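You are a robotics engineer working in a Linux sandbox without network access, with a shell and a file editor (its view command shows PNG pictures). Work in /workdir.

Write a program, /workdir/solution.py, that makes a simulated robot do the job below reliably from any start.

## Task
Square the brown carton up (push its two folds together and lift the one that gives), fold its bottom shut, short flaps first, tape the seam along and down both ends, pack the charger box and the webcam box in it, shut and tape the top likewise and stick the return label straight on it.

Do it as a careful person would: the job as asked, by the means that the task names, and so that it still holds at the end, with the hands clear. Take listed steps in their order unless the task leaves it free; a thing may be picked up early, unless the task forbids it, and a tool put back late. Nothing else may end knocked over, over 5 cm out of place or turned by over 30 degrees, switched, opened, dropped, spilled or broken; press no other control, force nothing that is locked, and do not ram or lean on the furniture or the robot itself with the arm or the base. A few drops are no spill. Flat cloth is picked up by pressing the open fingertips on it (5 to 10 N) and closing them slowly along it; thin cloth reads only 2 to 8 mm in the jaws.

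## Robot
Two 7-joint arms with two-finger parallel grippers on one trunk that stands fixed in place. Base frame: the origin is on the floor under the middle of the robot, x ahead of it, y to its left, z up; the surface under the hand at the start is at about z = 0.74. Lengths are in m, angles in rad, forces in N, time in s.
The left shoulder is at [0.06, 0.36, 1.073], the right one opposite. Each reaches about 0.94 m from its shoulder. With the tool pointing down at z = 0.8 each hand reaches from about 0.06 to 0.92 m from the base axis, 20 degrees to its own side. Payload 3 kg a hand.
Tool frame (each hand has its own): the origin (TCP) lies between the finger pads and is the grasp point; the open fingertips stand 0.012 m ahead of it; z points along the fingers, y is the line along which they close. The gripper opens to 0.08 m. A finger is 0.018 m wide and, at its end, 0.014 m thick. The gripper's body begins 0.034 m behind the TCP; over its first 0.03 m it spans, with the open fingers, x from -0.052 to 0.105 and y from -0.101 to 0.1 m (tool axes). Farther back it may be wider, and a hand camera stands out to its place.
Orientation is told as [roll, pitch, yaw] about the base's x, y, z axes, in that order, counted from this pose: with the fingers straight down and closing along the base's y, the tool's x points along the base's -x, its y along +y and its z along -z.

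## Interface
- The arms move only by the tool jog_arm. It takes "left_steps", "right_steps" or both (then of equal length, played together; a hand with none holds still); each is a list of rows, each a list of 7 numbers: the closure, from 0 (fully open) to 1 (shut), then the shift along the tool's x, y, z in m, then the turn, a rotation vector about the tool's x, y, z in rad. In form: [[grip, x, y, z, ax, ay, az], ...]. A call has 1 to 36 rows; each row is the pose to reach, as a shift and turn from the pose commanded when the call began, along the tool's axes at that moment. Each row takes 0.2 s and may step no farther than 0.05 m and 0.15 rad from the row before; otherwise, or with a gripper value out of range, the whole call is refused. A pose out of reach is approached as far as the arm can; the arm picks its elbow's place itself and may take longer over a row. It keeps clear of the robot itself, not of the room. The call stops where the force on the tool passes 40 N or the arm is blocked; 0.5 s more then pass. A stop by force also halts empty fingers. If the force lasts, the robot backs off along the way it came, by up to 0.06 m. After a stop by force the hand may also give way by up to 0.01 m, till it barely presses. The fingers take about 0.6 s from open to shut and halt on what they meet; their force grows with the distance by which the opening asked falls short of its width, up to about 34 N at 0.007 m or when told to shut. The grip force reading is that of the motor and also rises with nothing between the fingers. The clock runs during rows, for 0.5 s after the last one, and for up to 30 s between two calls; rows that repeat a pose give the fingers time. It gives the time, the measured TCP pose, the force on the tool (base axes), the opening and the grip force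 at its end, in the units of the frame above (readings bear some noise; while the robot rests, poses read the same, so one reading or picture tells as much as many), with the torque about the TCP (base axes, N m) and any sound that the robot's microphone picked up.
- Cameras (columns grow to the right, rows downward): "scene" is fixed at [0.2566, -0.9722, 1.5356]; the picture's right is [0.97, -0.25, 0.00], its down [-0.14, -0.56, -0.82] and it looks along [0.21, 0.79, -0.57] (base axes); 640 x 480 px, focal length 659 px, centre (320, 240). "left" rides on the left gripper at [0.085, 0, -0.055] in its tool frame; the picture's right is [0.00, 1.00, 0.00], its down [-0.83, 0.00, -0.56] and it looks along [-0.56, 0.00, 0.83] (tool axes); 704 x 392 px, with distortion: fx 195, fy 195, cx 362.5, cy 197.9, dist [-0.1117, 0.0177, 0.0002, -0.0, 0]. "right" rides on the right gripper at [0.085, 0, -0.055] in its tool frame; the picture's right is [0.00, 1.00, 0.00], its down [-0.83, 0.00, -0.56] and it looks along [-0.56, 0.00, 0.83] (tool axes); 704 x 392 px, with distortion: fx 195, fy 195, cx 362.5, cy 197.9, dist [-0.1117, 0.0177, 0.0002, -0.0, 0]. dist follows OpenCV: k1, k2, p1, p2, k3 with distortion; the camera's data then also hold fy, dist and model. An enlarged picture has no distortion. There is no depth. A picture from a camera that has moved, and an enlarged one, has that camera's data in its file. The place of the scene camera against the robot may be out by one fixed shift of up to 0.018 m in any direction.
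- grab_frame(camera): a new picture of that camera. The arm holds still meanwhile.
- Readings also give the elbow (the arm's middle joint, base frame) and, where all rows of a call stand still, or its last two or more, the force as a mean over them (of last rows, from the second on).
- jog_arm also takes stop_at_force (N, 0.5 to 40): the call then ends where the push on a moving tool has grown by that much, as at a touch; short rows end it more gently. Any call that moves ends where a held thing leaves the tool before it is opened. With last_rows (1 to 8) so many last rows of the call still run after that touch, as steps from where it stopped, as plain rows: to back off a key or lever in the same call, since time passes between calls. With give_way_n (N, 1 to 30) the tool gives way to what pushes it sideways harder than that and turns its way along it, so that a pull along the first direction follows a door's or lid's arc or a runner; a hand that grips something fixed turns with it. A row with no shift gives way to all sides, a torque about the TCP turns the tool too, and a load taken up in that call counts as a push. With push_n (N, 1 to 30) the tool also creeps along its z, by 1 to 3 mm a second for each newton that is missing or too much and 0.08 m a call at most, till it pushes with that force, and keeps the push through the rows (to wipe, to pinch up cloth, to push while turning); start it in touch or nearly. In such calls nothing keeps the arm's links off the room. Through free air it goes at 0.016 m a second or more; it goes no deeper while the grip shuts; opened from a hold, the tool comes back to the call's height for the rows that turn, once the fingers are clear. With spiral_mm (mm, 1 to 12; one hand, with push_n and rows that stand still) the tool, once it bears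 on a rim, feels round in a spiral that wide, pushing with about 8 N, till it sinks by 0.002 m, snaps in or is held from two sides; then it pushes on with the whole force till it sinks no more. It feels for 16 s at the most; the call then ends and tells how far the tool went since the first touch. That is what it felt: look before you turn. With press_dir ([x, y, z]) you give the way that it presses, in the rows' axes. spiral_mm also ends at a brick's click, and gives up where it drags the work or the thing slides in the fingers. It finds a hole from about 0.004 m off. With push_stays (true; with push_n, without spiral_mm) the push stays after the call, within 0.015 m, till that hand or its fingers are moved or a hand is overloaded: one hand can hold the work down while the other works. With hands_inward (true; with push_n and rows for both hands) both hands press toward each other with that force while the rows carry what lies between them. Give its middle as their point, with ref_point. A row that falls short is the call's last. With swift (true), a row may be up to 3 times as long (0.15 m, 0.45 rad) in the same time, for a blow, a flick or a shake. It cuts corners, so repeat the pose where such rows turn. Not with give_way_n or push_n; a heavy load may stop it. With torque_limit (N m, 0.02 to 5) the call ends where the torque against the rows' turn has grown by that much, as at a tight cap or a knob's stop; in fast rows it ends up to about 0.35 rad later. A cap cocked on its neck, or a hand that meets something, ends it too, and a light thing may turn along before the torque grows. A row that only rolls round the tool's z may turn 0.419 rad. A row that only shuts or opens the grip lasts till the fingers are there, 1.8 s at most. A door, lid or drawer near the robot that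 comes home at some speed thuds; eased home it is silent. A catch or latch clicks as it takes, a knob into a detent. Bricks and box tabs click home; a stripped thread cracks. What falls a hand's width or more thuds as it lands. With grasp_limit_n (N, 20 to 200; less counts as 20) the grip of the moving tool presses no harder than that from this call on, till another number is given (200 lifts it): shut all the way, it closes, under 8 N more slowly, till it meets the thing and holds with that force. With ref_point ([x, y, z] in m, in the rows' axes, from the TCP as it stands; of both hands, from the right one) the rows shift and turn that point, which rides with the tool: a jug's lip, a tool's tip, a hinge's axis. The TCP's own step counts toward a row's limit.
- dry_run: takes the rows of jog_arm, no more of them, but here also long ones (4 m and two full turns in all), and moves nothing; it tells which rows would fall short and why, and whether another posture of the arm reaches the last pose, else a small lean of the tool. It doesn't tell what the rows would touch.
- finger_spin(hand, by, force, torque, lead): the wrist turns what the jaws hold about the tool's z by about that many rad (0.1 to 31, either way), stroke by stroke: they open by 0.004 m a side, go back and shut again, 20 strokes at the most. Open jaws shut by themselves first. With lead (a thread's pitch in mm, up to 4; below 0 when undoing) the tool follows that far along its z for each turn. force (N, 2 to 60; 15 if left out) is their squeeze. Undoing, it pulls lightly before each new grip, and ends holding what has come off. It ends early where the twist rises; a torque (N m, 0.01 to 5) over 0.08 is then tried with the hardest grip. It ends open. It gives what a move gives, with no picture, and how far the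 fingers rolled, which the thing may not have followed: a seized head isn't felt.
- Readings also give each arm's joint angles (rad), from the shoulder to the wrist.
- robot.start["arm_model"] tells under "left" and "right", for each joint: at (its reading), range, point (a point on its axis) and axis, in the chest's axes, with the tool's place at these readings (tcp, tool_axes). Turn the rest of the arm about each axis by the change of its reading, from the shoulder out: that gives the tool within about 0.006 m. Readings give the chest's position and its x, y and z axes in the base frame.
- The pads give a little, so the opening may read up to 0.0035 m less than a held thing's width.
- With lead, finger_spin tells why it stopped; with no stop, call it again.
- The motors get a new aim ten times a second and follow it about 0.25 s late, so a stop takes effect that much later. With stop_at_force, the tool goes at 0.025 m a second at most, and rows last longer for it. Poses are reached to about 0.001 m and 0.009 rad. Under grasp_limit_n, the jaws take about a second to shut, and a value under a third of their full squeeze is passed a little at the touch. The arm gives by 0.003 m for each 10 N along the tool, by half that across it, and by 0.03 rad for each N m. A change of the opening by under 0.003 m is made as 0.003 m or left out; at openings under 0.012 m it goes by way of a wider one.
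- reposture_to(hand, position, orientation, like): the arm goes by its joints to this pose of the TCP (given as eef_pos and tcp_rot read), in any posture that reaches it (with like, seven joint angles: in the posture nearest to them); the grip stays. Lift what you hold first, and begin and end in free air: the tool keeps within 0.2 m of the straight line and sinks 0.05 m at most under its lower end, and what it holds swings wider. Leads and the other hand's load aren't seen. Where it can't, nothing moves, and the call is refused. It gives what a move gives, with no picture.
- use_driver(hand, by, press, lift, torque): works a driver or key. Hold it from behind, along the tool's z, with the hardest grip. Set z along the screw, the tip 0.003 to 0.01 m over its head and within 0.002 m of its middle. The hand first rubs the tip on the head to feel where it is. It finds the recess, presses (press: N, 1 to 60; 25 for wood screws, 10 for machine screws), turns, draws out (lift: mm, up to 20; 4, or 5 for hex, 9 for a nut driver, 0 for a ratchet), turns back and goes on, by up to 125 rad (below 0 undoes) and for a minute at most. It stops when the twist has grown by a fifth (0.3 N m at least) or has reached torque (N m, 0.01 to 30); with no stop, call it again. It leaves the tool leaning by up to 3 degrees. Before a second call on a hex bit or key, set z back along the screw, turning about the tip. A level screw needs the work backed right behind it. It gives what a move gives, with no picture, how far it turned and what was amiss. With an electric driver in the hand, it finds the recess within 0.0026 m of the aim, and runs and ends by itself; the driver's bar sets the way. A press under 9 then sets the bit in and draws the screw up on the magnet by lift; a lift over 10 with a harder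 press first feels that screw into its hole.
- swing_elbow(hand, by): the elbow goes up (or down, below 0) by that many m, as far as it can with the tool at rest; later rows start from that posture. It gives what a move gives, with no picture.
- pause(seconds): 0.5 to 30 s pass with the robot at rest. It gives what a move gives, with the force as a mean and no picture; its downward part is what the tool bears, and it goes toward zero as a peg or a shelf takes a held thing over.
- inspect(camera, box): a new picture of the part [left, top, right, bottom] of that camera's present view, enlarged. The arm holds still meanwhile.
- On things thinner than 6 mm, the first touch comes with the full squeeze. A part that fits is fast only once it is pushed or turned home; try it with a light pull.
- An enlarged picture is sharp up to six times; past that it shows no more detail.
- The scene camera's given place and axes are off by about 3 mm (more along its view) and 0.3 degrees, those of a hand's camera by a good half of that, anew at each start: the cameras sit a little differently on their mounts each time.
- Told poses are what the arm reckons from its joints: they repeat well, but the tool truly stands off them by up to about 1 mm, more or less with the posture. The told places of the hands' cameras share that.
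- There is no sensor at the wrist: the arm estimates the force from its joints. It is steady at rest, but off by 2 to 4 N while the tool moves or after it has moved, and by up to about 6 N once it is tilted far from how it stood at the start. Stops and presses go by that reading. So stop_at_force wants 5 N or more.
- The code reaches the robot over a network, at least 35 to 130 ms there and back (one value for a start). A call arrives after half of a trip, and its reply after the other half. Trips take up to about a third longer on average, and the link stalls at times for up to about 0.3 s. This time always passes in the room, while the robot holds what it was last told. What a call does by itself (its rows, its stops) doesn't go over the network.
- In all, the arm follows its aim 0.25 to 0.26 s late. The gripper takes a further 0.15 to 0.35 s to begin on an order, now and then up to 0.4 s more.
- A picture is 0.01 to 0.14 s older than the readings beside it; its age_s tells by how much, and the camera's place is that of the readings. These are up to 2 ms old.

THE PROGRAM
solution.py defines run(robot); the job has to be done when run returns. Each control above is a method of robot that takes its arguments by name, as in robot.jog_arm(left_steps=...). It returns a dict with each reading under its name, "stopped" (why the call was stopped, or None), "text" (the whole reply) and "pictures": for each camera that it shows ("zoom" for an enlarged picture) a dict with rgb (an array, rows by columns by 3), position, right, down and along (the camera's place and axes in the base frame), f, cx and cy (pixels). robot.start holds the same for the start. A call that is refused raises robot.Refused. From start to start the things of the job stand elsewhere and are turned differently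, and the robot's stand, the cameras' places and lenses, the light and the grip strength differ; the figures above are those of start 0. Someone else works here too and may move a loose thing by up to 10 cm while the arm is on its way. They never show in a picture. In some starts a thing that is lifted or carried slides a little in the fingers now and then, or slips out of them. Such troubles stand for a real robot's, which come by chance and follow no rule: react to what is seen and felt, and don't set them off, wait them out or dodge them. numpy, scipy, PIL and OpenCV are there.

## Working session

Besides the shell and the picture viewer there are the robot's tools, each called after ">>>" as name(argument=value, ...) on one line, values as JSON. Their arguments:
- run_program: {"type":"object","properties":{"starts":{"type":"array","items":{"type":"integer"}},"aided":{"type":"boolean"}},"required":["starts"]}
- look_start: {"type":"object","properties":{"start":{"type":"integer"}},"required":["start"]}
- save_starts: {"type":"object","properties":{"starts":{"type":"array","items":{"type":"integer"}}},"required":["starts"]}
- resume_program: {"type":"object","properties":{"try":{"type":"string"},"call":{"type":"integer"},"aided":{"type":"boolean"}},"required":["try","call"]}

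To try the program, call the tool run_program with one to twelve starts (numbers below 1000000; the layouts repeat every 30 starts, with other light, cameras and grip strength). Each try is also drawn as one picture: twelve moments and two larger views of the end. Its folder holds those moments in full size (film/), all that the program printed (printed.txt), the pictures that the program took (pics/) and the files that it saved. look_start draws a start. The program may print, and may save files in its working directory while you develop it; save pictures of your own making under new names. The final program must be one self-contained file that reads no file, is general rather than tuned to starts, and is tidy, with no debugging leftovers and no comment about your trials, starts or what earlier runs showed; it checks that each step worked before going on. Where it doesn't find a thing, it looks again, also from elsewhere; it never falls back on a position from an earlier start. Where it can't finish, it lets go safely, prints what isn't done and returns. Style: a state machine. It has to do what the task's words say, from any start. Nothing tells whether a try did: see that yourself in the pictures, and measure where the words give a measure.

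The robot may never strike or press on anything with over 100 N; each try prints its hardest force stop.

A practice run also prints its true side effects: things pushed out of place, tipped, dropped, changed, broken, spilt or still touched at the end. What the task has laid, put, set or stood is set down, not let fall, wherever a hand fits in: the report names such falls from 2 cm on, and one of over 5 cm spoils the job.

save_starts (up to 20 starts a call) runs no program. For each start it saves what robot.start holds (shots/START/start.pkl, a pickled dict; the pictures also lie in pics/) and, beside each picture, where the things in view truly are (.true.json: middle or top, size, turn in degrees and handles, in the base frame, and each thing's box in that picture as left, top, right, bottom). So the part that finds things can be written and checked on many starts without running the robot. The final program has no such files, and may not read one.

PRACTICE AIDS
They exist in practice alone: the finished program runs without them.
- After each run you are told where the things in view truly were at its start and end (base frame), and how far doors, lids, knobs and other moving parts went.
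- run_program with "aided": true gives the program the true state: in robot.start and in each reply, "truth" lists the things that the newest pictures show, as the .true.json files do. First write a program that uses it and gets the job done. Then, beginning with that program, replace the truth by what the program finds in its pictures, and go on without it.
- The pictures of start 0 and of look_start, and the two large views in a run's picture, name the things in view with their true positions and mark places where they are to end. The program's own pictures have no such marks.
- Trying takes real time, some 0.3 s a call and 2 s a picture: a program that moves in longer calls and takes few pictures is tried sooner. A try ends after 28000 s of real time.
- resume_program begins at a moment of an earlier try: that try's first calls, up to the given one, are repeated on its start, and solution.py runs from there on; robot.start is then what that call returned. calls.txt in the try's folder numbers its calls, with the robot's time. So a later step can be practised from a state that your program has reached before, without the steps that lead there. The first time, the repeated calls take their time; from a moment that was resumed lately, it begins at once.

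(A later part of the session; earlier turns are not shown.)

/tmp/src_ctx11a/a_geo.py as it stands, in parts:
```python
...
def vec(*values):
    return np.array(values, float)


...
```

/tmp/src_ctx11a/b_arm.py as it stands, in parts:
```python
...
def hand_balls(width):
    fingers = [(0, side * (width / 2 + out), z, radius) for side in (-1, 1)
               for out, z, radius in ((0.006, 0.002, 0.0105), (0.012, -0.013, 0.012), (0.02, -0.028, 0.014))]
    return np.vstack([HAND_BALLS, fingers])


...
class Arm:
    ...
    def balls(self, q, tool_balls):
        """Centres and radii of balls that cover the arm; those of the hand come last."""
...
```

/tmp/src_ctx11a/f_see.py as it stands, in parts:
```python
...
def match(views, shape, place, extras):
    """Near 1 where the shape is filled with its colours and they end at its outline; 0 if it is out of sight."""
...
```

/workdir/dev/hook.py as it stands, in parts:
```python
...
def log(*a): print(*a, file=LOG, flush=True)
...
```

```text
truly, at the end (base frame, m): brown carton middle [0.445, -0.212, 0.742], turned -82.0 degrees; charger box middle [0.335, 0.115, 0.758], turned -86.0 degrees; webcam box middle [0.468, 0.131, 0.76], turned -57.0 degrees; return label middle [0.6, 0.135, 0.815], turned -90.0 degrees; brown carton back bottom flap middle [0.357, -0.223, 0.895], turned to 0.0 degrees (shut 90.0, open 0.0); brown carton right bottom flap middle [0.377, -0.334, 0.819], turned to 0.0 degrees (shut 90.0, open 0.0); brown carton back wall middle [0.445, -0.211, 0.895], turned to 89.6 degrees (shut 90.0, open 0.0); brown carton right wall middle [0.461, -0.322, 0.819], turned to 90.4 degrees (shut 90.0, open 0.0); brown carton back top flap middle [0.533, -0.198, 0.895], turned to 0.0 degrees (shut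 90.0, open 0.0); red tape gun middle [0.454, -0.476, 0.769], turned 2.0 degrees; brown carton right top flap middle [0.545, -0.31, 0.819], turned to 0.0 degrees (shut 90.0, open 0.0)
truly, parts that move: brown carton back top flap turns from 90 (shut) to 0 (open) degrees: 0 at the start, 0 to 0 on the way, 0 at the end; brown carton right top flap turns from 90 (shut) to 0 (open) degrees: -0 at the start, -0 to 0.1 on the way, 0 at the end; brown carton back wall turns from 90 (shut) to 0 (open) degrees: 178 at the start, 46.4 to 178 on the way, 89.6 at the end; brown carton right wall turns from 90 (shut) to 0 (open) degrees: 2 at the start, 2 to 133.6 on the way, 90.4 at the end; brown carton front top flap turns from 90 (shut) to 0 (open) degrees: 0 at the start, 0 to 0.1 on the way, 0.1 at the end; brown carton left top flap turns from 90 (shut) to 0 (open) degrees: 0 at the start, 0 to 0 on the way, 0 at the end; brown carton back bottom flap turns from 90 (shut) to 0 (open) degrees: 0 at the start, 0 to 0 on the way, 0 at the end; brown carton right bottom flap turns from 90 (shut) to 0 (open) degrees: -0 at the start, -0 to -0 on the way, 0 at the end
stand_up: there is no room to turn the carton
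@ 56 64 not seen carton 0.54
check_standing: the carton still lies on its side
@ 64 stand_up: there is no room to turn the carton
@ 65 check_standing: the carton still lies on its side
@ 73 stand_up: there is no room to turn the carton
@ 74 82 not seen carton 0.5
check_standing: the carton still lies on its side
@ 82 stand_up: there is no room to turn the carton
@ 83 Not done: fold the bottom, tape the bottom, pack the charger box, pack the webcam box, fold the top, tape the top, put the tape gun back, stick the label
end 88 stand_up 155s

start 300012: the program ran to its end; ended at 1344 s after 796 calls; force stops 0; side effects: none; picture: runs/076_start300012/film.png
truly, at the start (base frame, m): brown carton middle [0.508, -0.163, 0.742], turned -97.0 degrees; charger box middle [0.385, 0.124, 0.758], turned -172.0 degrees; brown carton inside top [0.464, -0.157, 0.818], turned -97.0 degrees; webcam box middle [0.436, 0.017, 0.76], turned 145.0 degrees; return label middle [0.56, 0.076, 0.815], turned -78.0 degrees; brown carton back wall middle [0.489, -0.312, 0.751], turned to 178.0 degrees (shut 90.0, open 0.0); brown carton right wall middle [0.485, -0.347, 0.744], turned to 2.0 degrees (shut 90.0, open 0.0); brown carton back top flap middle [0.577, -0.323, 0.751], turned to 0.0 degrees (shut 90.0, open 0.0); red tape gun middle [0.481, -0.5, 0.769], turned 0.0 degrees; label feeder middle [0.586, 0.081, 0.777], turned -78.0 degrees; brown carton right bottom flap middle [0.401, -0.336, 0.744], turned to -0.0 degrees (shut 90.0, open 0.0); brown carton back bottom flap middle [0.401, -0.301, 0.751], turned to 0.0 degrees (shut 90.0, open 0.0); carton leaflet middle [0.759, -0.285, 0.882], turned -90.0 degrees; brown carton front top flap middle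 [0.596, -0.174, 0.742], turned to 0.0 degrees (shut 90.0, open 0.0); brown carton left wall middle [0.513, -0.128, 0.748], turned to 2.0 degrees (shut 90.0, open 0.0); brown carton left top flap middle [0.597, -0.139, 0.748], turned to 0.0 degrees (shut 90.0, open 0.0)
truly, at the end (base frame, m): brown carton middle [0.462, -0.231, 0.792], turned -95.0 degrees; return label middle [0.424, -0.234, 0.846], turned -179.0 degrees; brown carton right top flap middle [0.377, -0.3, 0.838], turned to 91.9 degrees (shut 90.0, open 0.0); brown carton right wall middle [0.375, -0.338, 0.792], turned to 88.2 degrees (shut 90.0, open 0.0); brown carton front top flap middle [0.424, -0.228, 0.844], turned to 88.5 degrees (shut 90.0, open 0.0); brown carton back top flap middle [0.346, -0.225, 0.843], turned to 89.6 degrees (shut 90.0, open 0.0); red tape gun middle [0.482, -0.498, 0.769], turned 2.0 degrees
truly, parts that move: brown carton back wall turns from 90 (shut) to 0 (open) degrees: 178 at the start, 45 to 178 on the way, 91.8 at the end; brown carton right wall turns from 90 (shut) to 0 (open) degrees: 2 at the start, 2 to 135 on the way, 88.2 at the end; brown carton back top flap turns from 90 (shut) to 0 (open) degrees: 0 at the start, -87.9 to 90.3 on the way, 89.6 at the end; brown carton right bottom flap turns from 90 (shut) to 0 (open) degrees: -0 at the start, -0.4 to 161 on the way, 94.6 at the end; brown carton back bottom flap turns from 90 (shut) to 0 (open) degrees: 0 at the start, -1.5 to 90.5 on the way, 90 at the end; brown carton front top flap turns from 90 (shut) to 0 (open) degrees: 0 at the start, -87.7 to 90.3 on the way, 88.5 at the end; brown carton left wall turns from 90 (shut) to 0 (open) degrees: 2 at the start, 2 to 135 on the way, 88.2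 at the end; brown carton left top flap turns from 90 (shut) to 0 (open) degrees: 0 at the start, -0.2 to 145.6 on the way, 89.7 at the end
take_box: a move was stopped: stopped in row 5 (left hand): the force on the tool changed by as much as was asked; the commanded pose now lies on the row's line, as far along as the tool got
@ 394 check_box: the charger box is not in the carton
@ 407 425 take_box charger box moved [-25.   0.] 0.91
take_box: the arms have no room (left ('label', 0))
@ 425 check_box: the charger box is not in the carton
@ 435 tape: the arms did not get there
@ 581 tape: the arms did not get there
@ 600 738 stick_label carton moved [  8. -24.] 0.93
check_label: the label is stuck on 8 degrees askew
@ 779 Not done: stick the label
end 785 check_label 1000s

start 300025: the program ran to its end; ended at 1160 s after 648 calls; force stops 0; side effects: none; picture: runs/076_start300025/film.png
truly, at the start (base frame, m): brown carton middle [0.37, -0.183, 0.742], turned -82.0 degrees; charger box middle [0.311, 0.069, 0.758], turned 120.0 degrees; brown carton inside top [0.325, -0.189, 0.818], turned -82.0 degrees; webcam box middle [0.489, 0.053, 0.76], turned 167.0 degrees; return label middle [0.649, 0.082, 0.815], turned -91.0 degrees; label feeder middle [0.675, 0.081, 0.777], turned -91.0 degrees; red tape gun middle [0.466, -0.536, 0.769], turned 0.0 degrees; brown carton back top flap middle [0.478, -0.319, 0.751], turned to 0.0 degrees (shut 90.0, open 0.0); carton leaflet middle [0.675, -0.225, 0.882], turned -95.0 degrees; brown carton back wall middle [0.39, -0.331, 0.751], turned to 178.0 degrees (shut 90.0, open 0.0); brown carton left top flap middle [0.449, -0.136, 0.748], turned to 0.0 degrees (shut 90.0, open 0.0); brown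 carton back bottom flap middle [0.302, -0.343, 0.751], turned to 0.0 degrees (shut 90.0, open 0.0); brown carton front top flap middle [0.458, -0.171, 0.742], turned to 0.0 degrees (shut 90.0, open 0.0); brown carton left wall middle [0.365, -0.148, 0.748], turned to 2.0 degrees (shut 90.0, open 0.0); brown carton front bottom flap middle [0.282, -0.195, 0.742], turned to 0.0 degrees (shut 90.0, open 0.0); brown carton left bottom flap middle [0.281, -0.159, 0.748], turned to 0.0 degrees (shut 90.0, open 0.0)
truly, at the end (base frame, m): brown carton middle [0.404, -0.217, 0.792], turned -99.0 degrees; return label middle [0.36, -0.211, 0.845], turned 172.0 degrees; brown carton right top flap middle [0.315, -0.281, 0.838], turned to 92.3 degrees (shut 90.0, open 0.0); brown carton right wall middle [0.311, -0.319, 0.792], turned to 87.4 degrees (shut 90.0, open 0.0); red tape gun middle [0.467, -0.534, 0.769], turned 2.0 degrees; brown carton front top flap middle [0.366, -0.211, 0.843], turned to 90.3 degrees (shut 90.0, open 0.0); brown carton back top flap middle [0.289, -0.206, 0.843], turned to 90.1 degrees (shut 90.0, open 0.0)
truly, parts that move: brown carton back top flap turns from 90 (shut) to 0 (open) degrees: 0 at the start, -87.9 to 90.3 on the way, 90.1 at the end; brown carton back wall turns from 90 (shut) to 0 (open) degrees: 178 at the start, 46.7 to 178 on the way, 92.6 at the end; brown carton left top flap turns from 90 (shut) to 0 (open) degrees: 0 at the start, -0.3 to 147.1 on the way, 90 at the end; brown carton back bottom flap turns from 90 (shut) to 0 (open) degrees: 0 at the start, -1.7 to 90.4 on the way, 90 at the end; brown carton front top flap turns from 90 (shut) to 0 (open) degrees: 0 at the start, -87.9 to 90.3 on the way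, 90.3 at the end; brown carton left wall turns from 90 (shut) to 0 (open) degrees: 2 at the start, 2 to 133.3 on the way, 87.4 at the end; brown carton front bottom flap turns from 90 (shut) to 0 (open) degrees: 0 at the start, -1.5 to 90.3 on the way, 90 at the end; brown carton left bottom flap turns from 90 (shut) to 0 (open) degrees: 0 at the start, -0.2 to 147.4 on the way, 89.7 at the end
86 not seen webcam box 0.53
300 not seen webcam box 0.53
596 stick_label carton moved [ -8. -38.] 0.83
Done.
end 643 check_label 873s

start 300020: the program ran to its end; ended at 1152 s after 685 calls; force stops 0; side effects: none; picture: runs/076_start300020/film.png
truly, at the start (base frame, m): brown carton middle [0.388, -0.088, 0.742], turned -79.0 degrees; charger box middle [0.37, 0.133, 0.758], turned 10.0 degrees; brown carton inside top [0.344, -0.097, 0.818], turned -79.0 degrees; webcam box middle [0.526, 0.147, 0.76], turned -106.0 degrees; return label middle [0.664, 0.118, 0.815], turned -80.0 degrees; brown carton back top flap middle [0.505, -0.218, 0.751], turned to 0.0 degrees (shut 90.0, open 0.0); brown carton back wall middle [0.417, -0.235, 0.751], turned to 178.0 degrees (shut 90.0, open 0.0); brown carton right top flap middle [0.508, -0.253, 0.744], turned to -0.0 degrees (shut 90.0, open 0.0); brown carton right wall middle [0.424, -0.27, 0.744], turned to 2.0 degrees (shut 90.0, open 0.0); carton leaflet middle [0.709, -0.18, 0.882], turned -90.0 degrees; brown carton back bottom flap middle [0.33, -0.253, 0.751], turned to 0.0 degrees (shut 90.0, open 0.0); brown carton front top flap middle [0.475, -0.071, 0.742], turned to 0.0 degrees (shut 90.0, open 0.0); brown carton right bottom flap middle [0.341, -0.286, 0.744], turned to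 -0.0 degrees (shut 90.0, open 0.0); brown carton left top flap middle [0.465, -0.037, 0.748], turned to 0.0 degrees (shut 90.0, open 0.0); brown carton left wall middle [0.381, -0.054, 0.748], turned to 2.0 degrees (shut 90.0, open 0.0); brown carton front bottom flap middle [0.301, -0.106, 0.742], turned to 0.0 degrees (shut 90.0, open 0.0)
truly, at the end (base frame, m): brown carton middle [0.423, -0.246, 0.792], turned -99.0 degrees; return label middle [0.376, -0.249, 0.846], turned 171.0 degrees; brown carton right top flap middle [0.334, -0.31, 0.839], turned to 90.9 degrees (shut 90.0, open 0.0); brown carton front top flap middle [0.385, -0.24, 0.844], turned to 88.3 degrees (shut 90.0, open 0.0); brown carton right wall middle [0.329, -0.348, 0.792], turned to 87.5 degrees (shut 90.0, open 0.0); red tape gun middle [0.452, -0.46, 0.769], turned -7.0 degrees; brown carton back top flap middle [0.308, -0.235, 0.843], turned to 89.7 degrees (shut 90.0, open 0.0)
truly, parts that move: brown carton back top flap turns from 90 (shut) to 0 (open) degrees: 0 at the start, -87.9 to 90.3 on the way, 89.7 at the end; brown carton back wall turns from 90 (shut) to 0 (open) degrees: 178 at the start, 45 to 178 on the way, 92.5 at the end; brown carton right top flap turns from 90 (shut) to 0 (open) degrees: -0 at the start, -0.4 to 150.1 on the way, 90.9 at the end; brown carton right wall turns from 90 (shut) to 0 (open) degrees: 2 at the start, 2 to 135 on the way, 87.5 at the end; brown carton back bottom flap turns from 90 (shut) to 0 (open) degrees: 0 at the start, -1.7 to 90.5 on the way, 90 at the end; brown carton front top flap turns from 90 (shut) to 0 (open) degrees: 0 at the start, -87.8 to 90.3 on the way, 88.3 at the end; brown carton right bottom flap turns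 from 90 (shut) to 0 (open) degrees: -0 at the start, -0 to 157.9 on the way, 92.6 at the end; brown carton left top flap turns from 90 (shut) to 0 (open) degrees: 0 at the start, -0.3 to 149.4 on the way, 90.4 at the end
164 STOP stopped in row 4 (right hand): the held thing left the tool; the comma
take_gun: a move was stopped: stopped in row 4 (right hand): the held thing left the tool; the commanded pose is now the measured one
@ 164 174 take_gun tape gun moved [  6. -54.] 0.77
633 stick_label carton moved [ -8. -46.] 0.94
Done.
end 680 check_label 914s

start 300016: the program ran to its end; ended at 1169 s after 668 calls; force stops 0; side effects: none; picture: runs/076_start300016/film.png
truly, at the start (base frame, m): brown carton middle [0.47, -0.055, 0.742], turned -90.0 degrees; charger box middle [0.385, 0.165, 0.758], turned -86.0 degrees; brown carton inside top [0.425, -0.055, 0.818], turned -90.0 degrees; webcam box middle [0.491, 0.202, 0.76], turned 108.0 degrees; return label middle [0.65, 0.185, 0.815], turned -90.0 degrees; carton leaflet middle [0.759, -0.13, 0.882], turned -90.0 degrees; label feeder middle [0.676, 0.185, 0.777], turned -90.0 degrees; brown carton back top flap middle [0.559, -0.205, 0.751], turned to 0.0 degrees (shut 90.0, open 0.0); brown carton right top flap middle [0.555, -0.24, 0.744], turned to -0.0 degrees (shut 90.0, open 0.0); brown carton back wall middle [0.47, -0.205, 0.751], turned to 178.0 degrees (shut 90.0, open 0.0); brown carton right wall middle [0.47, -0.24, 0.744], turned to 2.0 degrees (shut 90.0, open 0.0); red tape gun middle [0.504, -0.426, 0.769], turned 2.0 degrees; brown carton front top flap middle [0.559, -0.055, 0.742], turned to 0.0 degrees (shut 90.0, open 0.0); brown carton left top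 flap middle [0.555, -0.02, 0.748], turned to 0.0 degrees (shut 90.0, open 0.0); brown carton back bottom flap middle [0.381, -0.205, 0.751], turned to 0.0 degrees (shut 90.0, open 0.0); brown carton right bottom flap middle [0.385, -0.24, 0.744], turned to -0.0 degrees (shut 90.0, open 0.0)
truly, at the end (base frame, m): brown carton middle [0.513, -0.233, 0.792], turned -108.0 degrees; return label middle [0.465, -0.224, 0.845], turned 162.0 degrees; brown carton right top flap middle [0.415, -0.281, 0.838], turned to 91.7 degrees (shut 90.0, open 0.0); brown carton right wall middle [0.404, -0.318, 0.792], turned to 87.5 degrees (shut 90.0, open 0.0); brown carton front top flap middle [0.477, -0.221, 0.843], turned to 90.3 degrees (shut 90.0, open 0.0); brown carton back top flap middle [0.402, -0.203, 0.843], turned to 90.2 degrees (shut 90.0, open 0.0); red tape gun middle [0.504, -0.424, 0.769], turned 4.0 degrees
truly, parts that move: brown carton back top flap turns from 90 (shut) to 0 (open) degrees: 0 at the start, -88.1 to 90.4 on the way, 90.2 at the end; brown carton right top flap turns from 90 (shut) to 0 (open) degrees: -0 at the start, -0.2 to 151.2 on the way, 91.7 at the end; brown carton back wall turns from 90 (shut) to 0 (open) degrees: 178 at the start, 45.2 to 178 on the way, 92.5 at the end; brown carton right wall turns from 90 (shut) to 0 (open) degrees: 2 at the start, 2 to 134.8 on the way, 87.5 at the end; brown carton front top flap turns from 90 (shut) to 0 (open) degrees: 0 at the start, -87.8 to 90.3 on the way, 90.3 at the end; brown carton left top flap turns from 90 (shut) to 0 (open) degrees: 0 at the start, -0.1 to 149.8 on the way, 90.8 at the end; brown carton back bottom flap turns from 90 (shut) to 0 (open) degrees: 0 at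 the start, -1.4 to 90.5 on the way, 90 at the end; brown carton right bottom flap turns from 90 (shut) to 0 (open) degrees: -0 at the start, -0.2 to 158.2 on the way, 92.9 at the end
344 STOP stopped in row 3 (left hand): the held thing left the tool; the comman
take_box: a move was stopped: stopped in row 3 (left hand): the held thing left the tool; the commanded pose is now the measured one
@ 344 check_box: the charger box is not in the carton
@ 353 take_box: the charger box was not gripped
@ 365 check_box: the charger box is not in the carton
@ 374 Done.
end 664 check_label 957s

start 300024: the program ran to its end; ended at 1201 s after 680 calls; force stops 0; side effects: none; picture: runs/076_start300024/film.png
truly, at the start (base frame, m): brown carton middle [0.42, -0.053, 0.742], turned -101.0 degrees; charger box middle [0.324, 0.163, 0.758], turned -86.0 degrees; brown carton inside top [0.376, -0.045, 0.818], turned -101.0 degrees; webcam box middle [0.54, 0.144, 0.76], turned -39.0 degrees; return label middle [0.647, 0.185, 0.815], turned -86.0 degrees; carton leaflet middle [0.71, -0.119, 0.882], turned -91.0 degrees; brown carton back top flap middle [0.479, -0.217, 0.751], turned to 0.0 degrees (shut 90.0, open 0.0); label feeder middle [0.673, 0.187, 0.777], turned -86.0 degrees; brown carton front top flap middle [0.507, -0.069, 0.742], turned to 0.0 degrees (shut 90.0, open 0.0); red tape gun middle [0.45, -0.408, 0.769], turned -9.0 degrees; brown carton left top flap middle [0.51, -0.034, 0.748], turned to 0.0 degrees (shut 90.0, open 0.0); brown carton back wall middle [0.392, -0.2, 0.751], turned to 178.0 degrees (shut 90.0, open 0.0); brown carton left wall middle [0.426, -0.018, 0.748], turned to 2.0 degrees (shut 90.0, open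 0.0); brown carton left bottom flap middle [0.343, -0.003, 0.748], turned to 0.0 degrees (shut 90.0, open 0.0); brown carton back bottom flap middle [0.305, -0.184, 0.751], turned to 0.0 degrees (shut 90.0, open 0.0); brown carton front bottom flap middle [0.333, -0.036, 0.742], turned to 0.0 degrees (shut 90.0, open 0.0)
truly, at the end (base frame, m): brown carton middle [0.477, -0.232, 0.792], turned -107.0 degrees; return label middle [0.431, -0.227, 0.845], turned 163.0 degrees; brown carton right top flap middle [0.38, -0.282, 0.838], turned to 92.0 degrees (shut 90.0, open 0.0); brown carton right wall middle [0.37, -0.319, 0.792], turned to 87.6 degrees (shut 90.0, open 0.0); red tape gun middle [0.451, -0.441, 0.769], turned -7.0 degrees; brown carton front top flap middle [0.441, -0.221, 0.843], turned to 90.2 degrees (shut 90.0, open 0.0); brown carton back top flap middle [0.365, -0.204, 0.843], turned to 90.1 degrees (shut 90.0, open 0.0)
truly, parts that move: brown carton back top flap turns from 90 (shut) to 0 (open) degrees: 0 at the start, -87.6 to 90.3 on the way, 90.1 at the end; brown carton front top flap turns from 90 (shut) to 0 (open) degrees: 0 at the start, -88.1 to 90.3 on the way, 90.2 at the end; brown carton left top flap turns from 90 (shut) to 0 (open) degrees: 0 at the start, -0.1 to 146.3 on the way, 89.9 at the end; brown carton back wall turns from 90 (shut) to 0 (open) degrees: 178 at the start, 46.4 to 178 on the way, 92.4 at the end; brown carton left wall turns from 90 (shut) to 0 (open) degrees: 2 at the start, 2 to 133.6 on the way, 87.6 at the end; brown carton left bottom flap turns from 90 (shut) to 0 (open) degrees: 0 at the start, 0 to 147.7 on the way, 89.7 at the end; brown carton back bottom flap turns from 90 (shut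) to 0 (open) degrees: 0 at the start, -2.9 to 90.4 on the way, 90 at the end; brown carton front bottom flap turns from 90 (shut) to 0 (open) degrees: 0 at the start, -1.4 to 90.3 on the way, 90 at the end
91 not seen webcam box 0.54
305 not seen webcam box 0.54
355 STOP stopped in row 5 (left hand): the held thing left the tool; the comman
stow_box: a move was stopped: stopped in row 5 (left hand): the held thing left the tool; the commanded pose is now the measured one
@ 355 check_box: the charger box is not in the carton
@ 365 Done.
end 678 check_label 931s

start 300018: the program ran to its end; ended at 1237 s after 681 calls; force stops 2, the hardest at 44 N; side effects: none; picture: runs/076_start300018/film.png
truly, at the start (base frame, m): brown carton middle [0.42, -0.055, 0.742], turned -90.0 degrees; charger box middle [0.329, 0.205, 0.758], turned -96.0 degrees; brown carton inside top [0.375, -0.055, 0.818], turned -90.0 degrees; webcam box middle [0.437, 0.236, 0.76], turned -172.0 degrees; return label middle [0.6, 0.185, 0.815], turned -90.0 degrees; carton leaflet middle [0.709, -0.13, 0.882], turned -90.0 degrees; brown carton back top flap middle [0.509, -0.205, 0.751], turned to 0.0 degrees (shut 90.0, open 0.0); brown carton right top flap middle [0.505, -0.24, 0.744], turned to -0.0 degrees (shut 90.0, open 0.0); brown carton back wall middle [0.42, -0.205, 0.751], turned to 178.0 degrees (shut 90.0, open 0.0); brown carton right wall middle [0.42, -0.24, 0.744], turned to 2.0 degrees (shut 90.0, open 0.0); label feeder middle [0.626, 0.185, 0.777], turned -90.0 degrees; brown carton front top flap middle [0.509, -0.055, 0.742], turned to 0.0 degrees (shut 90.0, open 0.0); brown carton left top flap middle [0.505, -0.02, 0.748], turned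 to 0.0 degrees (shut 90.0, open 0.0); red tape gun middle [0.454, -0.426, 0.769], turned 2.0 degrees; brown carton back bottom flap middle [0.331, -0.205, 0.751], turned to 0.0 degrees (shut 90.0, open 0.0); brown carton right bottom flap middle [0.335, -0.24, 0.744], turned to -0.0 degrees (shut 90.0, open 0.0)
truly, at the end (base frame, m): brown carton middle [0.473, -0.261, 0.792], turned -108.0 degrees; return label middle [0.426, -0.249, 0.847], turned 160.0 degrees; brown carton right top flap middle [0.375, -0.31, 0.838], turned to 91.7 degrees (shut 90.0, open 0.0); brown carton front top flap middle [0.437, -0.25, 0.844], turned to 87.9 degrees (shut 90.0, open 0.0); brown carton right wall middle [0.365, -0.347, 0.792], turned to 87.8 degrees (shut 90.0, open 0.0); brown carton back top flap middle [0.362, -0.231, 0.843], turned to 89.6 degrees (shut 90.0, open 0.0); red tape gun middle [0.454, -0.458, 0.769], turned 4.0 degrees; brown carton left top flap middle [0.424, -0.171, 0.839], turned to 89.7 degrees (shut 90.0, open 0.0)
truly, parts that move: brown carton back top flap turns from 90 (shut) to 0 (open) degrees: 0 at the start, -87.1 to 90.3 on the way, 89.6 at the end; brown carton right top flap turns from 90 (shut) to 0 (open) degrees: -0 at the start, -0 to 151.3 on the way, 91.7 at the end; brown carton back wall turns from 90 (shut) to 0 (open) degrees: 178 at the start, 46.1 to 178 on the way, 92.2 at the end; brown carton right wall turns from 90 (shut) to 0 (open) degrees: 2 at the start, 2 to 133.9 on the way, 87.8 at the end; brown carton front top flap turns from 90 (shut) to 0 (open) degrees: 0 at the start, -87.8 to 90.3 on the way, 87.9 at the end; brown carton left top flap turns from 90 (shut) to 0 (open) degrees: 0 at the start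, -0.3 to 146.3 on the way, 89.7 at the end; brown carton back bottom flap turns from 90 (shut) to 0 (open) degrees: 0 at the start, -1.9 to 90.5 on the way, 90 at the end; brown carton right bottom flap turns from 90 (shut) to 0 (open) degrees: -0 at the start, -0 to 159.6 on the way, 93.8 at the end
tape: a move was stopped: a hand fell short of its aim
@ 485 506 STOP stopped in row 7 (left hand): the arm was blocked (arm near the other 
651 STOP stopped in row 11 (right hand): the force on the tool passed its limit
Done.
end 668 check_label 1011s

start 300021: the program ran to its end; ended at 1134 s after 628 calls; force stops 0; side effects: none; picture: runs/076_start300021/film.png
truly, at the start (base frame, m): brown carton middle [0.526, -0.121, 0.742], turned -108.0 degrees; charger box middle [0.474, 0.13, 0.758], turned 64.0 degrees; brown carton inside top [0.483, -0.107, 0.818], turned -108.0 degrees; webcam box middle [0.606, 0.099, 0.76], turned 172.0 degrees; return label middle [0.747, 0.12, 0.815], turned -82.0 degrees; carton leaflet middle [0.811, -0.186, 0.882], turned -91.0 degrees; brown carton back top flap middle [0.565, -0.291, 0.751], turned to 0.0 degrees (shut 90.0, open 0.0); brown carton front top flap middle [0.611, -0.148, 0.742], turned to 0.0 degrees (shut 90.0, open 0.0); brown carton back wall middle [0.48, -0.264, 0.751], turned to 178.0 degrees (shut 90.0, open 0.0); brown carton left top flap middle [0.618, -0.113, 0.748], turned to 0.0 degrees (shut 90.0, open 0.0); label feeder middle [0.772, 0.124, 0.777], turned -82.0 degrees; brown carton left wall middle [0.537, -0.087, 0.748], turned to 2.0 degrees (shut 90.0, open 0.0); brown carton back bottom flap middle [0.396, -0.237, 0.751], turned to 0.0 degrees (shut 90.0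, open 0.0); red tape gun middle [0.539, -0.466, 0.769], turned -2.0 degrees; brown carton front bottom flap middle [0.441, -0.094, 0.742], turned to 0.0 degrees (shut 90.0, open 0.0); brown carton right bottom flap middle [0.389, -0.271, 0.744], turned to -0.0 degrees (shut 90.0, open 0.0)
truly, at the end (base frame, m): return label middle [0.475, -0.274, 0.846], turned 159.0 degrees; brown carton right top flap middle [0.421, -0.33, 0.837], turned to 93.1 degrees (shut 90.0, open 0.0); brown carton front top flap middle [0.485, -0.272, 0.844], turned to 88.3 degrees (shut 90.0, open 0.0); brown carton right wall middle [0.409, -0.366, 0.792], turned to 87.7 degrees (shut 90.0, open 0.0); brown carton back top flap middle [0.41, -0.251, 0.844], turned to 88.9 degrees (shut 90.0, open 0.0); red tape gun middle [0.545, -0.498, 0.769], turned 1.0 degrees; brown carton left top flap middle [0.474, -0.193, 0.839], turned to 89.6 degrees (shut 90.0, open 0.0); brown carton back wall middle [0.374, -0.238, 0.792], turned to 92.3 degrees (shut 90.0, open 0.0)
truly, parts that move: brown carton back top flap turns from 90 (shut) to 0 (open) degrees: 0 at the start, -87.5 to 90.3 on the way, 88.9 at the end; brown carton front top flap turns from 90 (shut) to 0 (open) degrees: 0 at the start, -88 to 90.3 on the way, 88.3 at the end; brown carton back wall turns from 90 (shut) to 0 (open) degrees: 178 at the start, 45 to 178 on the way, 92.3 at the end; brown carton left top flap turns from 90 (shut) to 0 (open) degrees: 0 at the start, 0 to 145.7 on the way, 89.6 at the end; brown carton left wall turns from 90 (shut) to 0 (open) degrees: 2 at the start, 2 to 135 on the way, 87.7 at the end; brown carton back bottom flap turns from 90 (shut) to 0 (open) degrees: 0 at the start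, -2.3 to 90.5 on the way, 90 at the end; brown carton front bottom flap turns from 90 (shut) to 0 (open) degrees: 0 at the start, -1.4 to 90.4 on the way, 90 at the end; brown carton right bottom flap turns from 90 (shut) to 0 (open) degrees: -0 at the start, -0 to 159.5 on the way, 93.7 at the end
90 not seen webcam box 0.54
take_box: a move was stopped: stopped in row 5 (left hand): the force on the tool changed by as much as was asked; the commanded pose now lies on the row's line, as far along as the tool got
@ 370 check_box: the webcam box is not in the carton
@ 379 Done.
end 625 check_label 909s

start 300022: the program ran to its end; ended at 1091 s after 622 calls; force stops 0; side effects: none; picture: runs/076_start300022/film.png
truly, at the start (base frame, m): brown carton middle [0.457, -0.123, 0.742], turned -84.0 degrees; charger box middle [0.402, 0.109, 0.758], turned 91.0 degrees; brown carton inside top [0.413, -0.128, 0.818], turned -84.0 degrees; webcam box middle [0.529, 0.135, 0.76], turned 156.0 degrees; return label middle [0.646, 0.116, 0.815], turned -94.0 degrees; brown carton back top flap middle [0.56, -0.264, 0.751], turned to 0.0 degrees (shut 90.0, open 0.0); red tape gun middle [0.498, -0.464, 0.769], turned -6.0 degrees; brown carton back wall middle [0.472, -0.273, 0.751], turned to 178.0 degrees (shut 90.0, open 0.0); carton leaflet middle [0.759, -0.18, 0.882], turned -90.0 degrees; brown carton back bottom flap middle [0.384, -0.281, 0.751], turned to 0.0 degrees (shut 90.0, open 0.0); brown carton front top flap middle [0.546, -0.115, 0.742], turned to 0.0 degrees (shut 90.0, open 0.0); label feeder middle [0.672, 0.114, 0.777], turned -94.0 degrees; brown carton left top flap middle [0.538, -0.08, 0.748], turned to 0.0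 degrees (shut 90.0, open 0.0); brown carton left wall middle [0.454, -0.088, 0.748], turned to 2.0 degrees (shut 90.0, open 0.0); brown carton front bottom flap middle [0.369, -0.132, 0.742], turned to 0.0 degrees (shut 90.0, open 0.0); brown carton left bottom flap middle [0.369, -0.097, 0.748], turned to 0.0 degrees (shut 90.0, open 0.0)
truly, at the end (base frame, m): return label middle [0.471, -0.231, 0.845], turned 164.0 degrees; brown carton right top flap middle [0.42, -0.292, 0.837], turned to 92.7 degrees (shut 90.0, open 0.0); brown carton right wall middle [0.411, -0.329, 0.792], turned to 87.5 degrees (shut 90.0, open 0.0); brown carton front top flap middle [0.481, -0.23, 0.843], turned to 90.2 degrees (shut 90.0, open 0.0); brown carton back top flap middle [0.405, -0.214, 0.843], turned to 90.1 degrees (shut 90.0, open 0.0); red tape gun middle [0.5, -0.465, 0.769], turned -4.0 degrees
truly, parts that move: brown carton back top flap turns from 90 (shut) to 0 (open) degrees: 0 at the start, -87.9 to 90.3 on the way, 90.1 at the end; brown carton back wall turns from 90 (shut) to 0 (open) degrees: 178 at the start, 45.4 to 178 on the way, 92.5 at the end; brown carton back bottom flap turns from 90 (shut) to 0 (open) degrees: 0 at the start, -3.1 to 90.4 on the way, 90 at the end; brown carton front top flap turns from 90 (shut) to 0 (open) degrees: 0 at the start, -88.6 to 90.3 on the way, 90.2 at the end; brown carton left top flap turns from 90 (shut) to 0 (open) degrees: 0 at the start, 0 to 147.9 on the way, 89.9 at the end; brown carton left wall turns from 90 (shut) to 0 (open) degrees: 2 at the start, 2 to 134.6 on the way, 87.5 at the end; brown carton front bottom flap turns from 90 (shut) to 0 (open) degrees: 0 at the start, -1.4 to 90.3 on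 the way, 90 at the end; brown carton left bottom flap turns from 90 (shut) to 0 (open) degrees: 0 at the start, -0.3 to 149.2 on the way, 89.7 at the end
163 STOP stopped in row 4 (right hand): the held thing left the tool; the comma
take_gun: a move was stopped: stopped in row 4 (right hand): the held thing left the tool; the commanded pose is now the measured one
@ 163 Done.
end 622 check_label 917s
```

```bash
cd /workdir; R=runs/076_start; grep -v "rep \|route" ${R}300029/log.txt | sed -n '/== make_room/,/== check_standing/p' | head -48 | cut -c1-170
```

```text
[7] == make_room t=5.5
  place[squaring_place] 0.42 (array([ 0.442, -0.184]), 8) 15.7s
  place[working_place] 0.58 (array([ 0.392, -0.154]), -16) 1.6s
  plan 0 0.63 right joint limit
  [14] jog LR FL[0.5, 0.6, 1.2] FR[2.1, 1.2, 0.5] w 0.0799 0.0799  
  [15] jog LR FL[0.3, 0.3, 0.9] FR[2.0, 1.2, 0.5] w 0.0322 0.0322  
  [17] spy carton m=0.96 [ 0.42  -0.179] -0.1 ex=[] moved [2. 4.] -0.3
  [18] jog LR FL[-0.6, 1.5, 1.2] FR[0.0, 1.7, -1.0] w 0.0322 0.0322  
  [19] jog LR FL[-3.3, 4.8, 14.0] FR[-3.5, -2.0, 20.0] w 0.0326 0.0318  
  [20] jog LR FL[-4.9, 7.6, 12.7] FR[-8.5, -2.4, 20.6] w 0.0322 0.0318  
  [21] jog LR FL[0.1, 2.1, 0.5] FR[0.9, -0.1, 0.3] w 0.0322 0.0322  
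[21] == square t=37.6
  plan 0 0.52 right ('tape gun', 122)
  [26] jog LR FL[0.1, 2.5, 0.5] FR[-0.8, 1.0, 0.4] w 0.0322 0.0322  
  [27] jog LR FL[0.2, 2.6, 0.5] FR[-0.7, 0.9, 0.4] w 0.0322 0.0322  
  [29] spy carton m=0.95 [ 0.441 -0.184] 8.2 ex=[] moved [-1.  0.] 0.0
  [30] jog LR FL[-0.5, 2.2, 1.0] FR[-0.2, 1.2, 0.6] w 0.0322 0.0322  
  [31] jog LR FL[-0.2, 2.7, 3.7] FR[-0.8, -0.5, 0.3] w 0.0322 0.0322  
  [32] jog LR FL[-1.4, 9.6, 3.1] FR[-0.7, -3.8, -0.4] w 0.0322 0.0322  
  [33] jog LR FL[-2.4, 12.6, 3.9] FR[-0.1, -7.7, -0.4] w 0.0322 0.0322  
  [34] jog LR FL[-1.4, 14.7, 4.3] FR[0.0, -9.3, -1.3] w 0.0322 0.0322  
  [35] jog LR FL[-2.2, 17.9, 5.2] FR[0.4, -11.3, -1.3] w 0.0322 0.0322  
  [36] jog LR FL[-4.4, 19.9, 6.6] FR[1.4, -15.2, -0.7] w 0.0322 0.0322  
  [37] jog LR FL[-3.4, 21.6, 6.8] FR[1.6, -17.3, -1.1] w 0.0322 0.0322  
  [38] jog LR FL[-4.5, 25.2, 7.9] FR[2.1, -19.8, -0.6] w 0.0322 0.0322  
  [39] jog LR FL[-3.4, 27.3, 8.3] FR[1.9, -22.0, -0.1] w 0.0322 0.0322  
  [40] jog LR FL[-2.7, 7.2, 0.9] FR[-0.4, -4.4, -0.1] w 0.0322 0.0322  
  [41] jog LR FL[0.9, 2.7, 2.4] FR[0.2, -1.5, 0.8] w 0.0322 0.0322  
  [42] pau  FL[0.7, 2.9, 2.7] FR[0.2, -1.4, 0.8] w 0.0322 0.0322  
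  [43] jog LR FL[0.8, 0.1, 2.2] FR[0.2, -0.7, 2.7] w 0.0322 0.0322  
  [44] jog L FL[-0.4, -1.7, 0.7] FR[0.1, -0.9, 2.7] w 0.0322 0.0322  
  [45] jog LR FL[1.6, 0.4, -2.2] FR[-1.0, 1.6, -0.8] w 0.0322 0.0322  
[45] == check_square t=95.1
  plan 0 0.98 right joint limit
  [54] jog LR FL[0.0, 3.1, 0.5] FR[-0.5, -0.9, 1.1] w 0.0322 0.0322  
  [56] spy carton m=1.09 [ 0.444 -0.215] 7.5 ex=[91.] moved [-1. -3.] -0.8
  [56] spy tape gun m=0.92 [ 0.359 -0.499] 3.4 ex=[] moved [-0. -1.] 1.2
  [56] spy label m=1.02 [0.599 0.135] 0.3 ex=[] moved [-0.  1.] -0.0
  [56] spy charger box m=1.08 [0.331 0.115] 94.9 ex=[] moved [1. 0.] 0.4
  [56] spy webcam box m=1.00 [0.466 0.134] 122.9 ex=[] moved [ 0. -0.] -0.5
[56] == stand_up t=106.7
  place[working_place] 0.58 (array([ 0.392, -0.154]), -16) 5.9s
  place[landing] -0.10 (array([ 0.412, -0.139]), 0) 2.9s
[56] TROUBLE <run_path>.Trouble: there is no room to turn the carton
  [57] jog LR FL[0.8, 2.3, 0.0] FR[0.6, 0.1, 0.4] w 0.0322 0.0322  
[57] == check_standing t=112.4
```

```bash
cd /workdir; R=runs/076_start; awk '/== check_grip/{c++} c>=2' ${R}300027/log.txt | grep -v "^@" | head -62 | cut -c1-190
```

```text
[482] == check_grip t=851.9
  plan (-0.08, 45) 0.91 other arm
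  route 1.00 ['left', 'right']
  [483] rep left FL[0.4, -1.3, 1.8] FR[2.6, -0.6, -5.8] w 0.0 0.0221  
  REFUSED left [ 0.382 -0.267  1.16 ] [ 1.012  0.342  0.055  1.439  0.158  1.16  -0.73 ]
  [484] jog L FL[-0.2, 0.5, 2.1] FR[-0.1, 0.6, -5.4] w 0.0 0.0221  
  [485] rep right FL[-0.1, -0.1, 2.2] FR[1.4, 0.6, -6.4] w 0.0 0.0221  
  [486] rep right FL[0.1, -0.2, 1.9] FR[0.3, -0.5, -5.7] w 0.0 0.0221  
  [487] rep right FL[0.3, -0.3, 2.0] FR[0.5, -0.8, -5.3] w 0.0 0.0221  
  [488] rep right FL[0.4, 0.1, 1.9] FR[1.1, 0.2, -7.4] w 0.0 0.0221  
  route 1.00 ['left']
  [489] rep left FL[0.5, 0.7, 2.6] FR[0.1, -0.2, -6.6] w 0.0 0.0221  
  [490] rep left FL[0.4, 0.0, 2.2] FR[2.0, 0.5, -6.6] w 0.0 0.0221  
  [491] jog LR FL[0.3, 0.0, 2.2] FR[1.9, 0.4, -6.5] w 0.0 0.0221  
  [492] jog L FL[0.3, -0.1, 2.1] FR[1.9, 0.3, -6.6] w 0.08 0.0221  
  [493] held gun m=0.76 roller [  1.   0. -11.] c [93. 18. 25.] h [ 2.  0. 30.]
  [494] jog LR FL[-0.1, 0.2, 1.7] FR[0.9, -0.1, -7.4] w 0.08 0.0221  
  [495] spy carton m=1.06 [ 0.388 -0.208] -9.3 ex=[53. 59. 88. 88.] moved [-4.  4.] 0.6
[495] == tape t=874.4
  plan 0 0.55 left joint limit
  route 0.99 ['left', 'right']
  [496] rep left FL[1.6, -1.0, 1.9] FR[0.3, 1.2, -6.2] w 0.08 0.0221  
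  [497] rep left FL[0.4, -0.2, 1.2] FR[0.1, 0.4, -7.6] w 0.08 0.0221  
  [498] rep left FL[1.0, 0.0, 2.7] FR[0.5, 0.2, -5.1] w 0.08 0.0221  
  REFUSED left [ 0.206 -0.147  0.917] [-0.482 -1.316  1.548  2.181  1.348  1.444  1.899]
  [499] jog L FL[0.0, -0.4, 1.9] FR[-0.5, 0.8, -6.1] w 0.08 0.0221  
  route 0.99 ['left', 'right']
  REFUSED left [ 0.189 -0.156  0.987] [-0.374 -1.12   1.451  2.206  1.212  1.337  1.764]
  [500] jog L FL[0.0, -0.2, 2.0] FR[-0.7, 0.7, -5.9] w 0.08 0.0221  
  route 0.99 ['left', 'right']
  REFUSED left [ 0.189 -0.156  0.987] [-0.374 -1.12   1.451  2.206  1.212  1.337  1.763]
  [501] jog L FL[-0.2, -0.2, 2.0] FR[-0.6, 0.6, -6.1] w 0.08 0.0221  
[501] TROUBLE <run_path>.Trouble: the arms did not get there
  [502] jog LR FL[0.1, 0.7, 0.2] FR[-1.9, 0.0, -6.6] w 0.08 0.0221  
[502] == take_gun t=886.8
[502] == check_grip t=886.8
  plan (-0.08, 45) 0.91 other arm
  route 1.00 ['right', 'left']
  [503] rep right FL[-0.2, 0.7, 0.9] FR[-0.9, 0.0, -8.2] w 0.08 0.0221  
  [504] rep right FL[0.0, 0.9, 1.4] FR[-0.7, -0.4, -6.2] w 0.08 0.0221  
  [505] rep left FL[-0.1, -1.6, 1.2] FR[-0.8, 0.6, -7.6] w 0.08 0.0221  
  [506] rep left FL[0.2, -0.6, 2.8] FR[-1.4, 1.4, -6.0] w 0.08 0.0221  
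  [507] rep left FL[0.8, -0.2, 3.4] FR[0.4, 1.1, -7.1] w 0.08 0.0221  
  [508] rep left FL[0.2, -0.5, 2.1] FR[1.2, 0.9, -6.8] w 0.08 0.0221  
  [509] jog LR FL[0.0, -0.7, 1.7] FR[1.1, 0.9, -6.5] w 0.08 0.0221  
  [510] jog L FL[0.0, -0.6, 1.9] FR[1.1, 1.1, -6.7] w 0.08 0.0221  
  [511] held gun m=0.77 roller [  2.   0. -10.] c [94. 18. 25.] h [ 2.  0. 29.]
  [512] jog LR FL[1.0, -1.0, 2.5] FR[1.2, 0.3, -6.8] w 0.08 0.0221  
  [513] spy carton m=1.04 [ 0.388 -0.206] -9.6 ex=[55. 56. 88. 88.] moved [-0.  2.] -0.3
[513] == tape t=899.2
  plan 0 0.57 left joint limit
  route 0.90 ['left', 'right']
  [514] rep left FL[1.6, -0.2, 1.5] FR[2.4, 0.7, -6.0] w 0.08 0.0221  
  [515] rep left FL[1.0, -1.1, 1.8] FR[0.9, 0.7, -6.9] w 0.08 0.0221  
  [516] rep left FL[0.4, 0.9, 2.2] FR[-1.5, 0.1, -7.5] w 0.08 0.0221  
  [517] rep left FL[0.1, -0.2, 2.7] FR[1.2, 1.0, -7.7] w 0.08 0.0221  
  REFUSED left [ 0.206 -0.145  0.917] [-0.478 -1.309  1.549  2.189  1.343  1.438  1.891]
  [518] jog L FL[-0.3, 0.5, 2.5] FR[0.1, 2.2, -7.5] w 0.08 0.0221  
  REFUSED right [ 0.433 -0.227  1.098] [ 0.136  0.282 -0.054  1.829  0.487  2.28   0.008]
  [519] jog R FL[-0.3, 0.0, 2.0] FR[-1.0, -0.4, -7.0] w 0.08 0.0221  
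  REFUSED right [ 0.442 -0.131  1.109] [0.199 0.357 0.057 1.708 0.629 2.252 0.38 ]
  [520] jog R FL[-0.9, -0.6, 1.5] FR[0.8, 0.4, -6.5] w 0.08 0.0221  
```

```bash
cd /workdir; cat src/g_stroke.py; grep -n -A4 "^def on_seam" src/d_moves.py; cat > /tmp/t8.py <<'E'
exec(open('/workdir/dev/lk.py').read())
rows=[]
for f in glob.glob('runs/0[67]*/log.txt'):
    L=open(f).read().splitlines()
    for i,l in enumerate(L):
        m=re.match(r'\s*REFUSED (\w+) \[(.*?)\] \[(.*?)\]',l)
        if not m or m[1]!='left': continue
        h=m[1]; p=vec(*map(float,m[2].split())); q=vec(*map(float,m[3].split()))
        c,r=ARMS[h].balls(q,hand_balls(0.05))
        d=np.hypot(c[:,0],c[:,1])-r; k=d.argmin()
        rows.append((round(d[k],3),k,c[k].round(2).tolist(),p.tolist(),f[5:-8]))
rows.sort(); print(len(rows))
for r in rows[::max(1,len(rows)//28)]: print(*r)
E
python /tmp/t8.py
```

```text
# ---------------------------------------------------------------- one strip of tape

class TapeStroke:
    """Rolls the gun up one end wall, along the seam and down the other, led by the force and the sound of the tape.

    The tape rips off the roll wherever the roller presses it on, and snaps where the blade cuts it. The roller's
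    points are told as (along the carton, over its top, lean of the handle).
    """

    def __init__(self, rig, place, top, grip):
        self.rig, self.place, self.top, self.grip = rig, place, top, grip
        self.first_hold, self.aside, self.last_hold = (place @ pose for pose in holding(top))
        self.point = vec(0.15, 0.1, 0)
        self.free = np.zeros(3)
        self.height = None

    def run(self):
        try:
            self.up_the_first_end()
            self.along_the_seam()
            self.down_the_second_end()
            self.cut()
        finally:
            self.lift_off()

    def roll(self, *way, stride=0.005, turn=0.05):
        """Takes the roller through the points. Gives the force on it and the sounds."""
        self.rig.sounds.clear()
        self.point = vec(*way[-1])
        self.rig.go([{'right': self.place @ rolling(along, self.top + up, lean) @ self.grip}
                     for along, up, lean in way], stride=stride, turn=turn)
        return self.rig.force('right') @ self.place.R - self.free, list(self.rig.sounds)

    def press(self, point, inward, reach, force):
        """Rolls to a point, and edges on from there till the tape takes or the roller presses with that force.

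        Tells whether the tape took.
        """
        for depth in np.arange(0, reach + 0.0005, 0.001):
            push, sounds = self.roll(*[vec(*point) + depth * vec(*inward[1:], 0)] * 2)
            if 'snap' in sounds:
                raise Trouble('the tape has torn')
            if 'rip' in sounds or -push @ inward > force:
                break
        return 'rip' in sounds

    def hold(self, pose):
        """Presses both long flaps down with the left hand."""
        self.rig.go([{'left': pose.shifted(0.08 * Z)}, {'left': pose.shifted(0.05 * Z)}])
        self.rig.go({'left': pose.shifted(-0.0035 * Z)}, stride=0.006)

    def up_the_first_end(self):
        self.hold(self.first_hold)
        self.free, _ = self.roll((0.145, 0, 3), *[(0.138, -TAIL, 3)] * 3, stride=0.02)
        if not self.press((0.129, -TAIL, 3), -Y, 0.022, 12):
            raise Trouble('the tape does not take on the end wall')
        wall = self.point[0]
        for up in (-0.026, -0.011):
            self.press((self.point[0] - 0.0005, up, 3), -Y, 0.003, 9)
        self.roll(*((self.point[0], up, 3) for up in (0, 0.008, 0.021)), stride=0.004)
        self.roll((0.1, 0.021, -10))
        self.place = self.place @ straight(0, wall - 0.119)

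    def along_the_seam(self):
        self.press((0.1, 0.018, -10), -Z, 0.016, 5.5)
        height, misses = self.point[1], 0
        for along in np.arange(0.082, -0.09, -0.0185):
            if 0.03 < along < 0.05:
                self.rig.go([{'left': self.first_hold.shifted(0.04 * Z)}, {'left': self.aside}])
            lean = np.interp(along, (-0.085, 0.063), (38, -10))
            misses += not self.press((along, height - give(lean), lean), -Z, 0.002, 7)
            height = self.point[1] + give(lean) + 0.001 * ((self.rig.force('right') - self.free)[2] > 10)
            if misses > 3:
                raise Trouble('the tape does not take on the seam')
        self.hold(self.last_hold)
        self.roll((-0.108, height - give(48), 48))
        self.height = height - 0.011

    def down_the_second_end(self):
        level = self.height
        clear = (-0.134, level - 0.01, FAR_LEAN)
        self.roll((-0.117, level + 0.0075, 50), (-0.124, level + 0.003, 50), (-0.134, level - 0.01, 50))
        self.free += self.roll(clear, clear, clear, turn=0.08)[0]
        self.press((-0.13, *clear[1:]), Y, 0.018, 8)
        for depth in (0.025, TAIL - 0.001):
            self.press((self.point[0] + 0.0005, level - depth, FAR_LEAN), Y, 0.003, 9)

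    def cut(self):
        """Raises the handle till the blade meets the tape."""
        wall, up, _ = self.point
        self.roll((wall - 0.002, up, FAR_LEAN), (wall - 0.002, up, 50), turn=0.08)
        for step in range(8):
            if 'snap' in self.roll((wall - 0.002 + 0.0008 * step, up, 48 - 2 * step))[1]:
                return
        raise Trouble('the tape was not cut')

    def lift_off(self):
        """Takes the roller off the carton while the left hand still holds it, and then that hand."""
        along, up, lean = self.point
        if abs(along) > END:
            along = math.copysign(0.16, along)
            self.roll((along, up, lean))
        self.roll((along, 0.1, lean), stride=0.02)
        self.rig.go({'left': self.rig.aim['left'].shifted(0.1 * Z)})


def give(lean):
    """How much lower the roller has to be told to press as hard as at the start: the wrist gives with the lever."""
    return np.interp(lean, (-10, 10, 25, 50), (0, -0.0004, 0.0004, 0.003))
173:def on_seam(along, height, lean):
174-    """Fingertips astride the seam."""
175-    return with_tips_at(vec(0, along, height), leaning(-Y, lean))
176-
177-
100
-0.049 11 [-0.01, -0.0, 1.19] [0.261, -0.127, 0.917] 076_start300016
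-0.046 11 [-0.01, 0.0, 1.22] [0.22, -0.155, 0.916] 076_start300018
-0.042 10 [-0.01, 0.02, 1.27] [0.273, -0.173, 0.917] 076_start300021
-0.041 11 [-0.02, -0.01, 1.17] [0.261, -0.128, 0.917] 076_start300016
-0.04 11 [-0.02, 0.01, 1.25] [0.226, -0.176, 0.973] 076_start300018
-0.034 11 [-0.03, -0.0, 1.21] [0.219, -0.156, 0.917] 076_start300018
-0.034 11 [-0.03, -0.0, 1.21] [0.22, -0.156, 0.917] 076_start300018
-0.034 11 [0.01, -0.03, 1.14] [0.301, -0.114, 0.917] 070_start81
-0.029 11 [0.03, -0.01, 1.24] [0.246, -0.168, 0.912] 070_start82
-0.025 11 [-0.03, -0.02, 1.17] [0.243, -0.149, 0.917] 070_start60
-0.024 11 [-0.04, 0.0, 1.19] [0.228, -0.134, 0.917] 076_start300024
-0.022 11 [-0.04, 0.0, 1.2] [0.218, -0.142, 0.916] 076_start300028
-0.017 11 [-0.04, 0.01, 1.2] [0.212, -0.141, 0.914] 076_start300027
-0.013 11 [-0.05, 0.0, 1.19] [0.21, -0.141, 0.915] 076_start300027
-0.011 11 [-0.05, -0.0, 1.18] [0.216, -0.144, 0.917] 076_start300028
-0.007 11 [-0.05, 0.01, 1.19] [0.207, -0.137, 0.916] 076_start300026
-0.003 11 [-0.06, 0.01, 1.18] [0.203, -0.138, 0.916] 076_start300012
0.004 11 [-0.06, -0.0, 1.15] [0.206, -0.145, 0.917] 076_start300027
0.005 11 [-0.07, -0.0, 1.15] [0.205, -0.146, 0.917] 076_start300027
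0.005 11 [-0.06, -0.0, 1.15] [0.206, -0.147, 0.917] 076_start300027
0.005 12 [-0.03, -0.04, 1.22] [0.189, -0.156, 0.987] 076_start300027
0.006 11 [-0.07, -0.0, 1.15] [0.204, -0.148, 0.917] 070_start73
0.007 12 [-0.04, -0.04, 1.21] [0.18, -0.151, 0.986] 076_start300012
0.008 11 [-0.07, 0.0, 1.15] [0.203, -0.14, 0.917] 076_start300026
0.01 15 [0.06, -0.03, 1.34] [0.176, -0.137, 1.179] 069_start41
0.011 12 [-0.04, -0.05, 1.16] [0.184, -0.126, 0.917] 076_start300020
0.012 11 [-0.07, 0.0, 1.14] [0.199, -0.143, 0.917] 076_start300012
0.014 12 [-0.06, -0.02, 1.16] [0.162, -0.103, 0.917] 076_start300025
0.017 11 [-0.08, 0.01, 1.14] [0.195, -0.139, 0.917] 067_start36
0.019 12 [-0.04, -0.05, 1.13] [0.185, -0.129, 0.917] 067_start45
0.021 12 [-0.07, -0.02, 1.14] [0.16, -0.105, 0.917] 076_start300025
0.021 12 [-0.04, -0.06, 1.13] [0.184, -0.132, 0.917] 069_start41
0.023 12 [-0.05, -0.05, 1.13] [0.178, -0.131, 0.917] 076_start300020
0.141 7 [0.11, 0.18, 1.34] [0.382, -0.267, 1.16] 076_start300027
```

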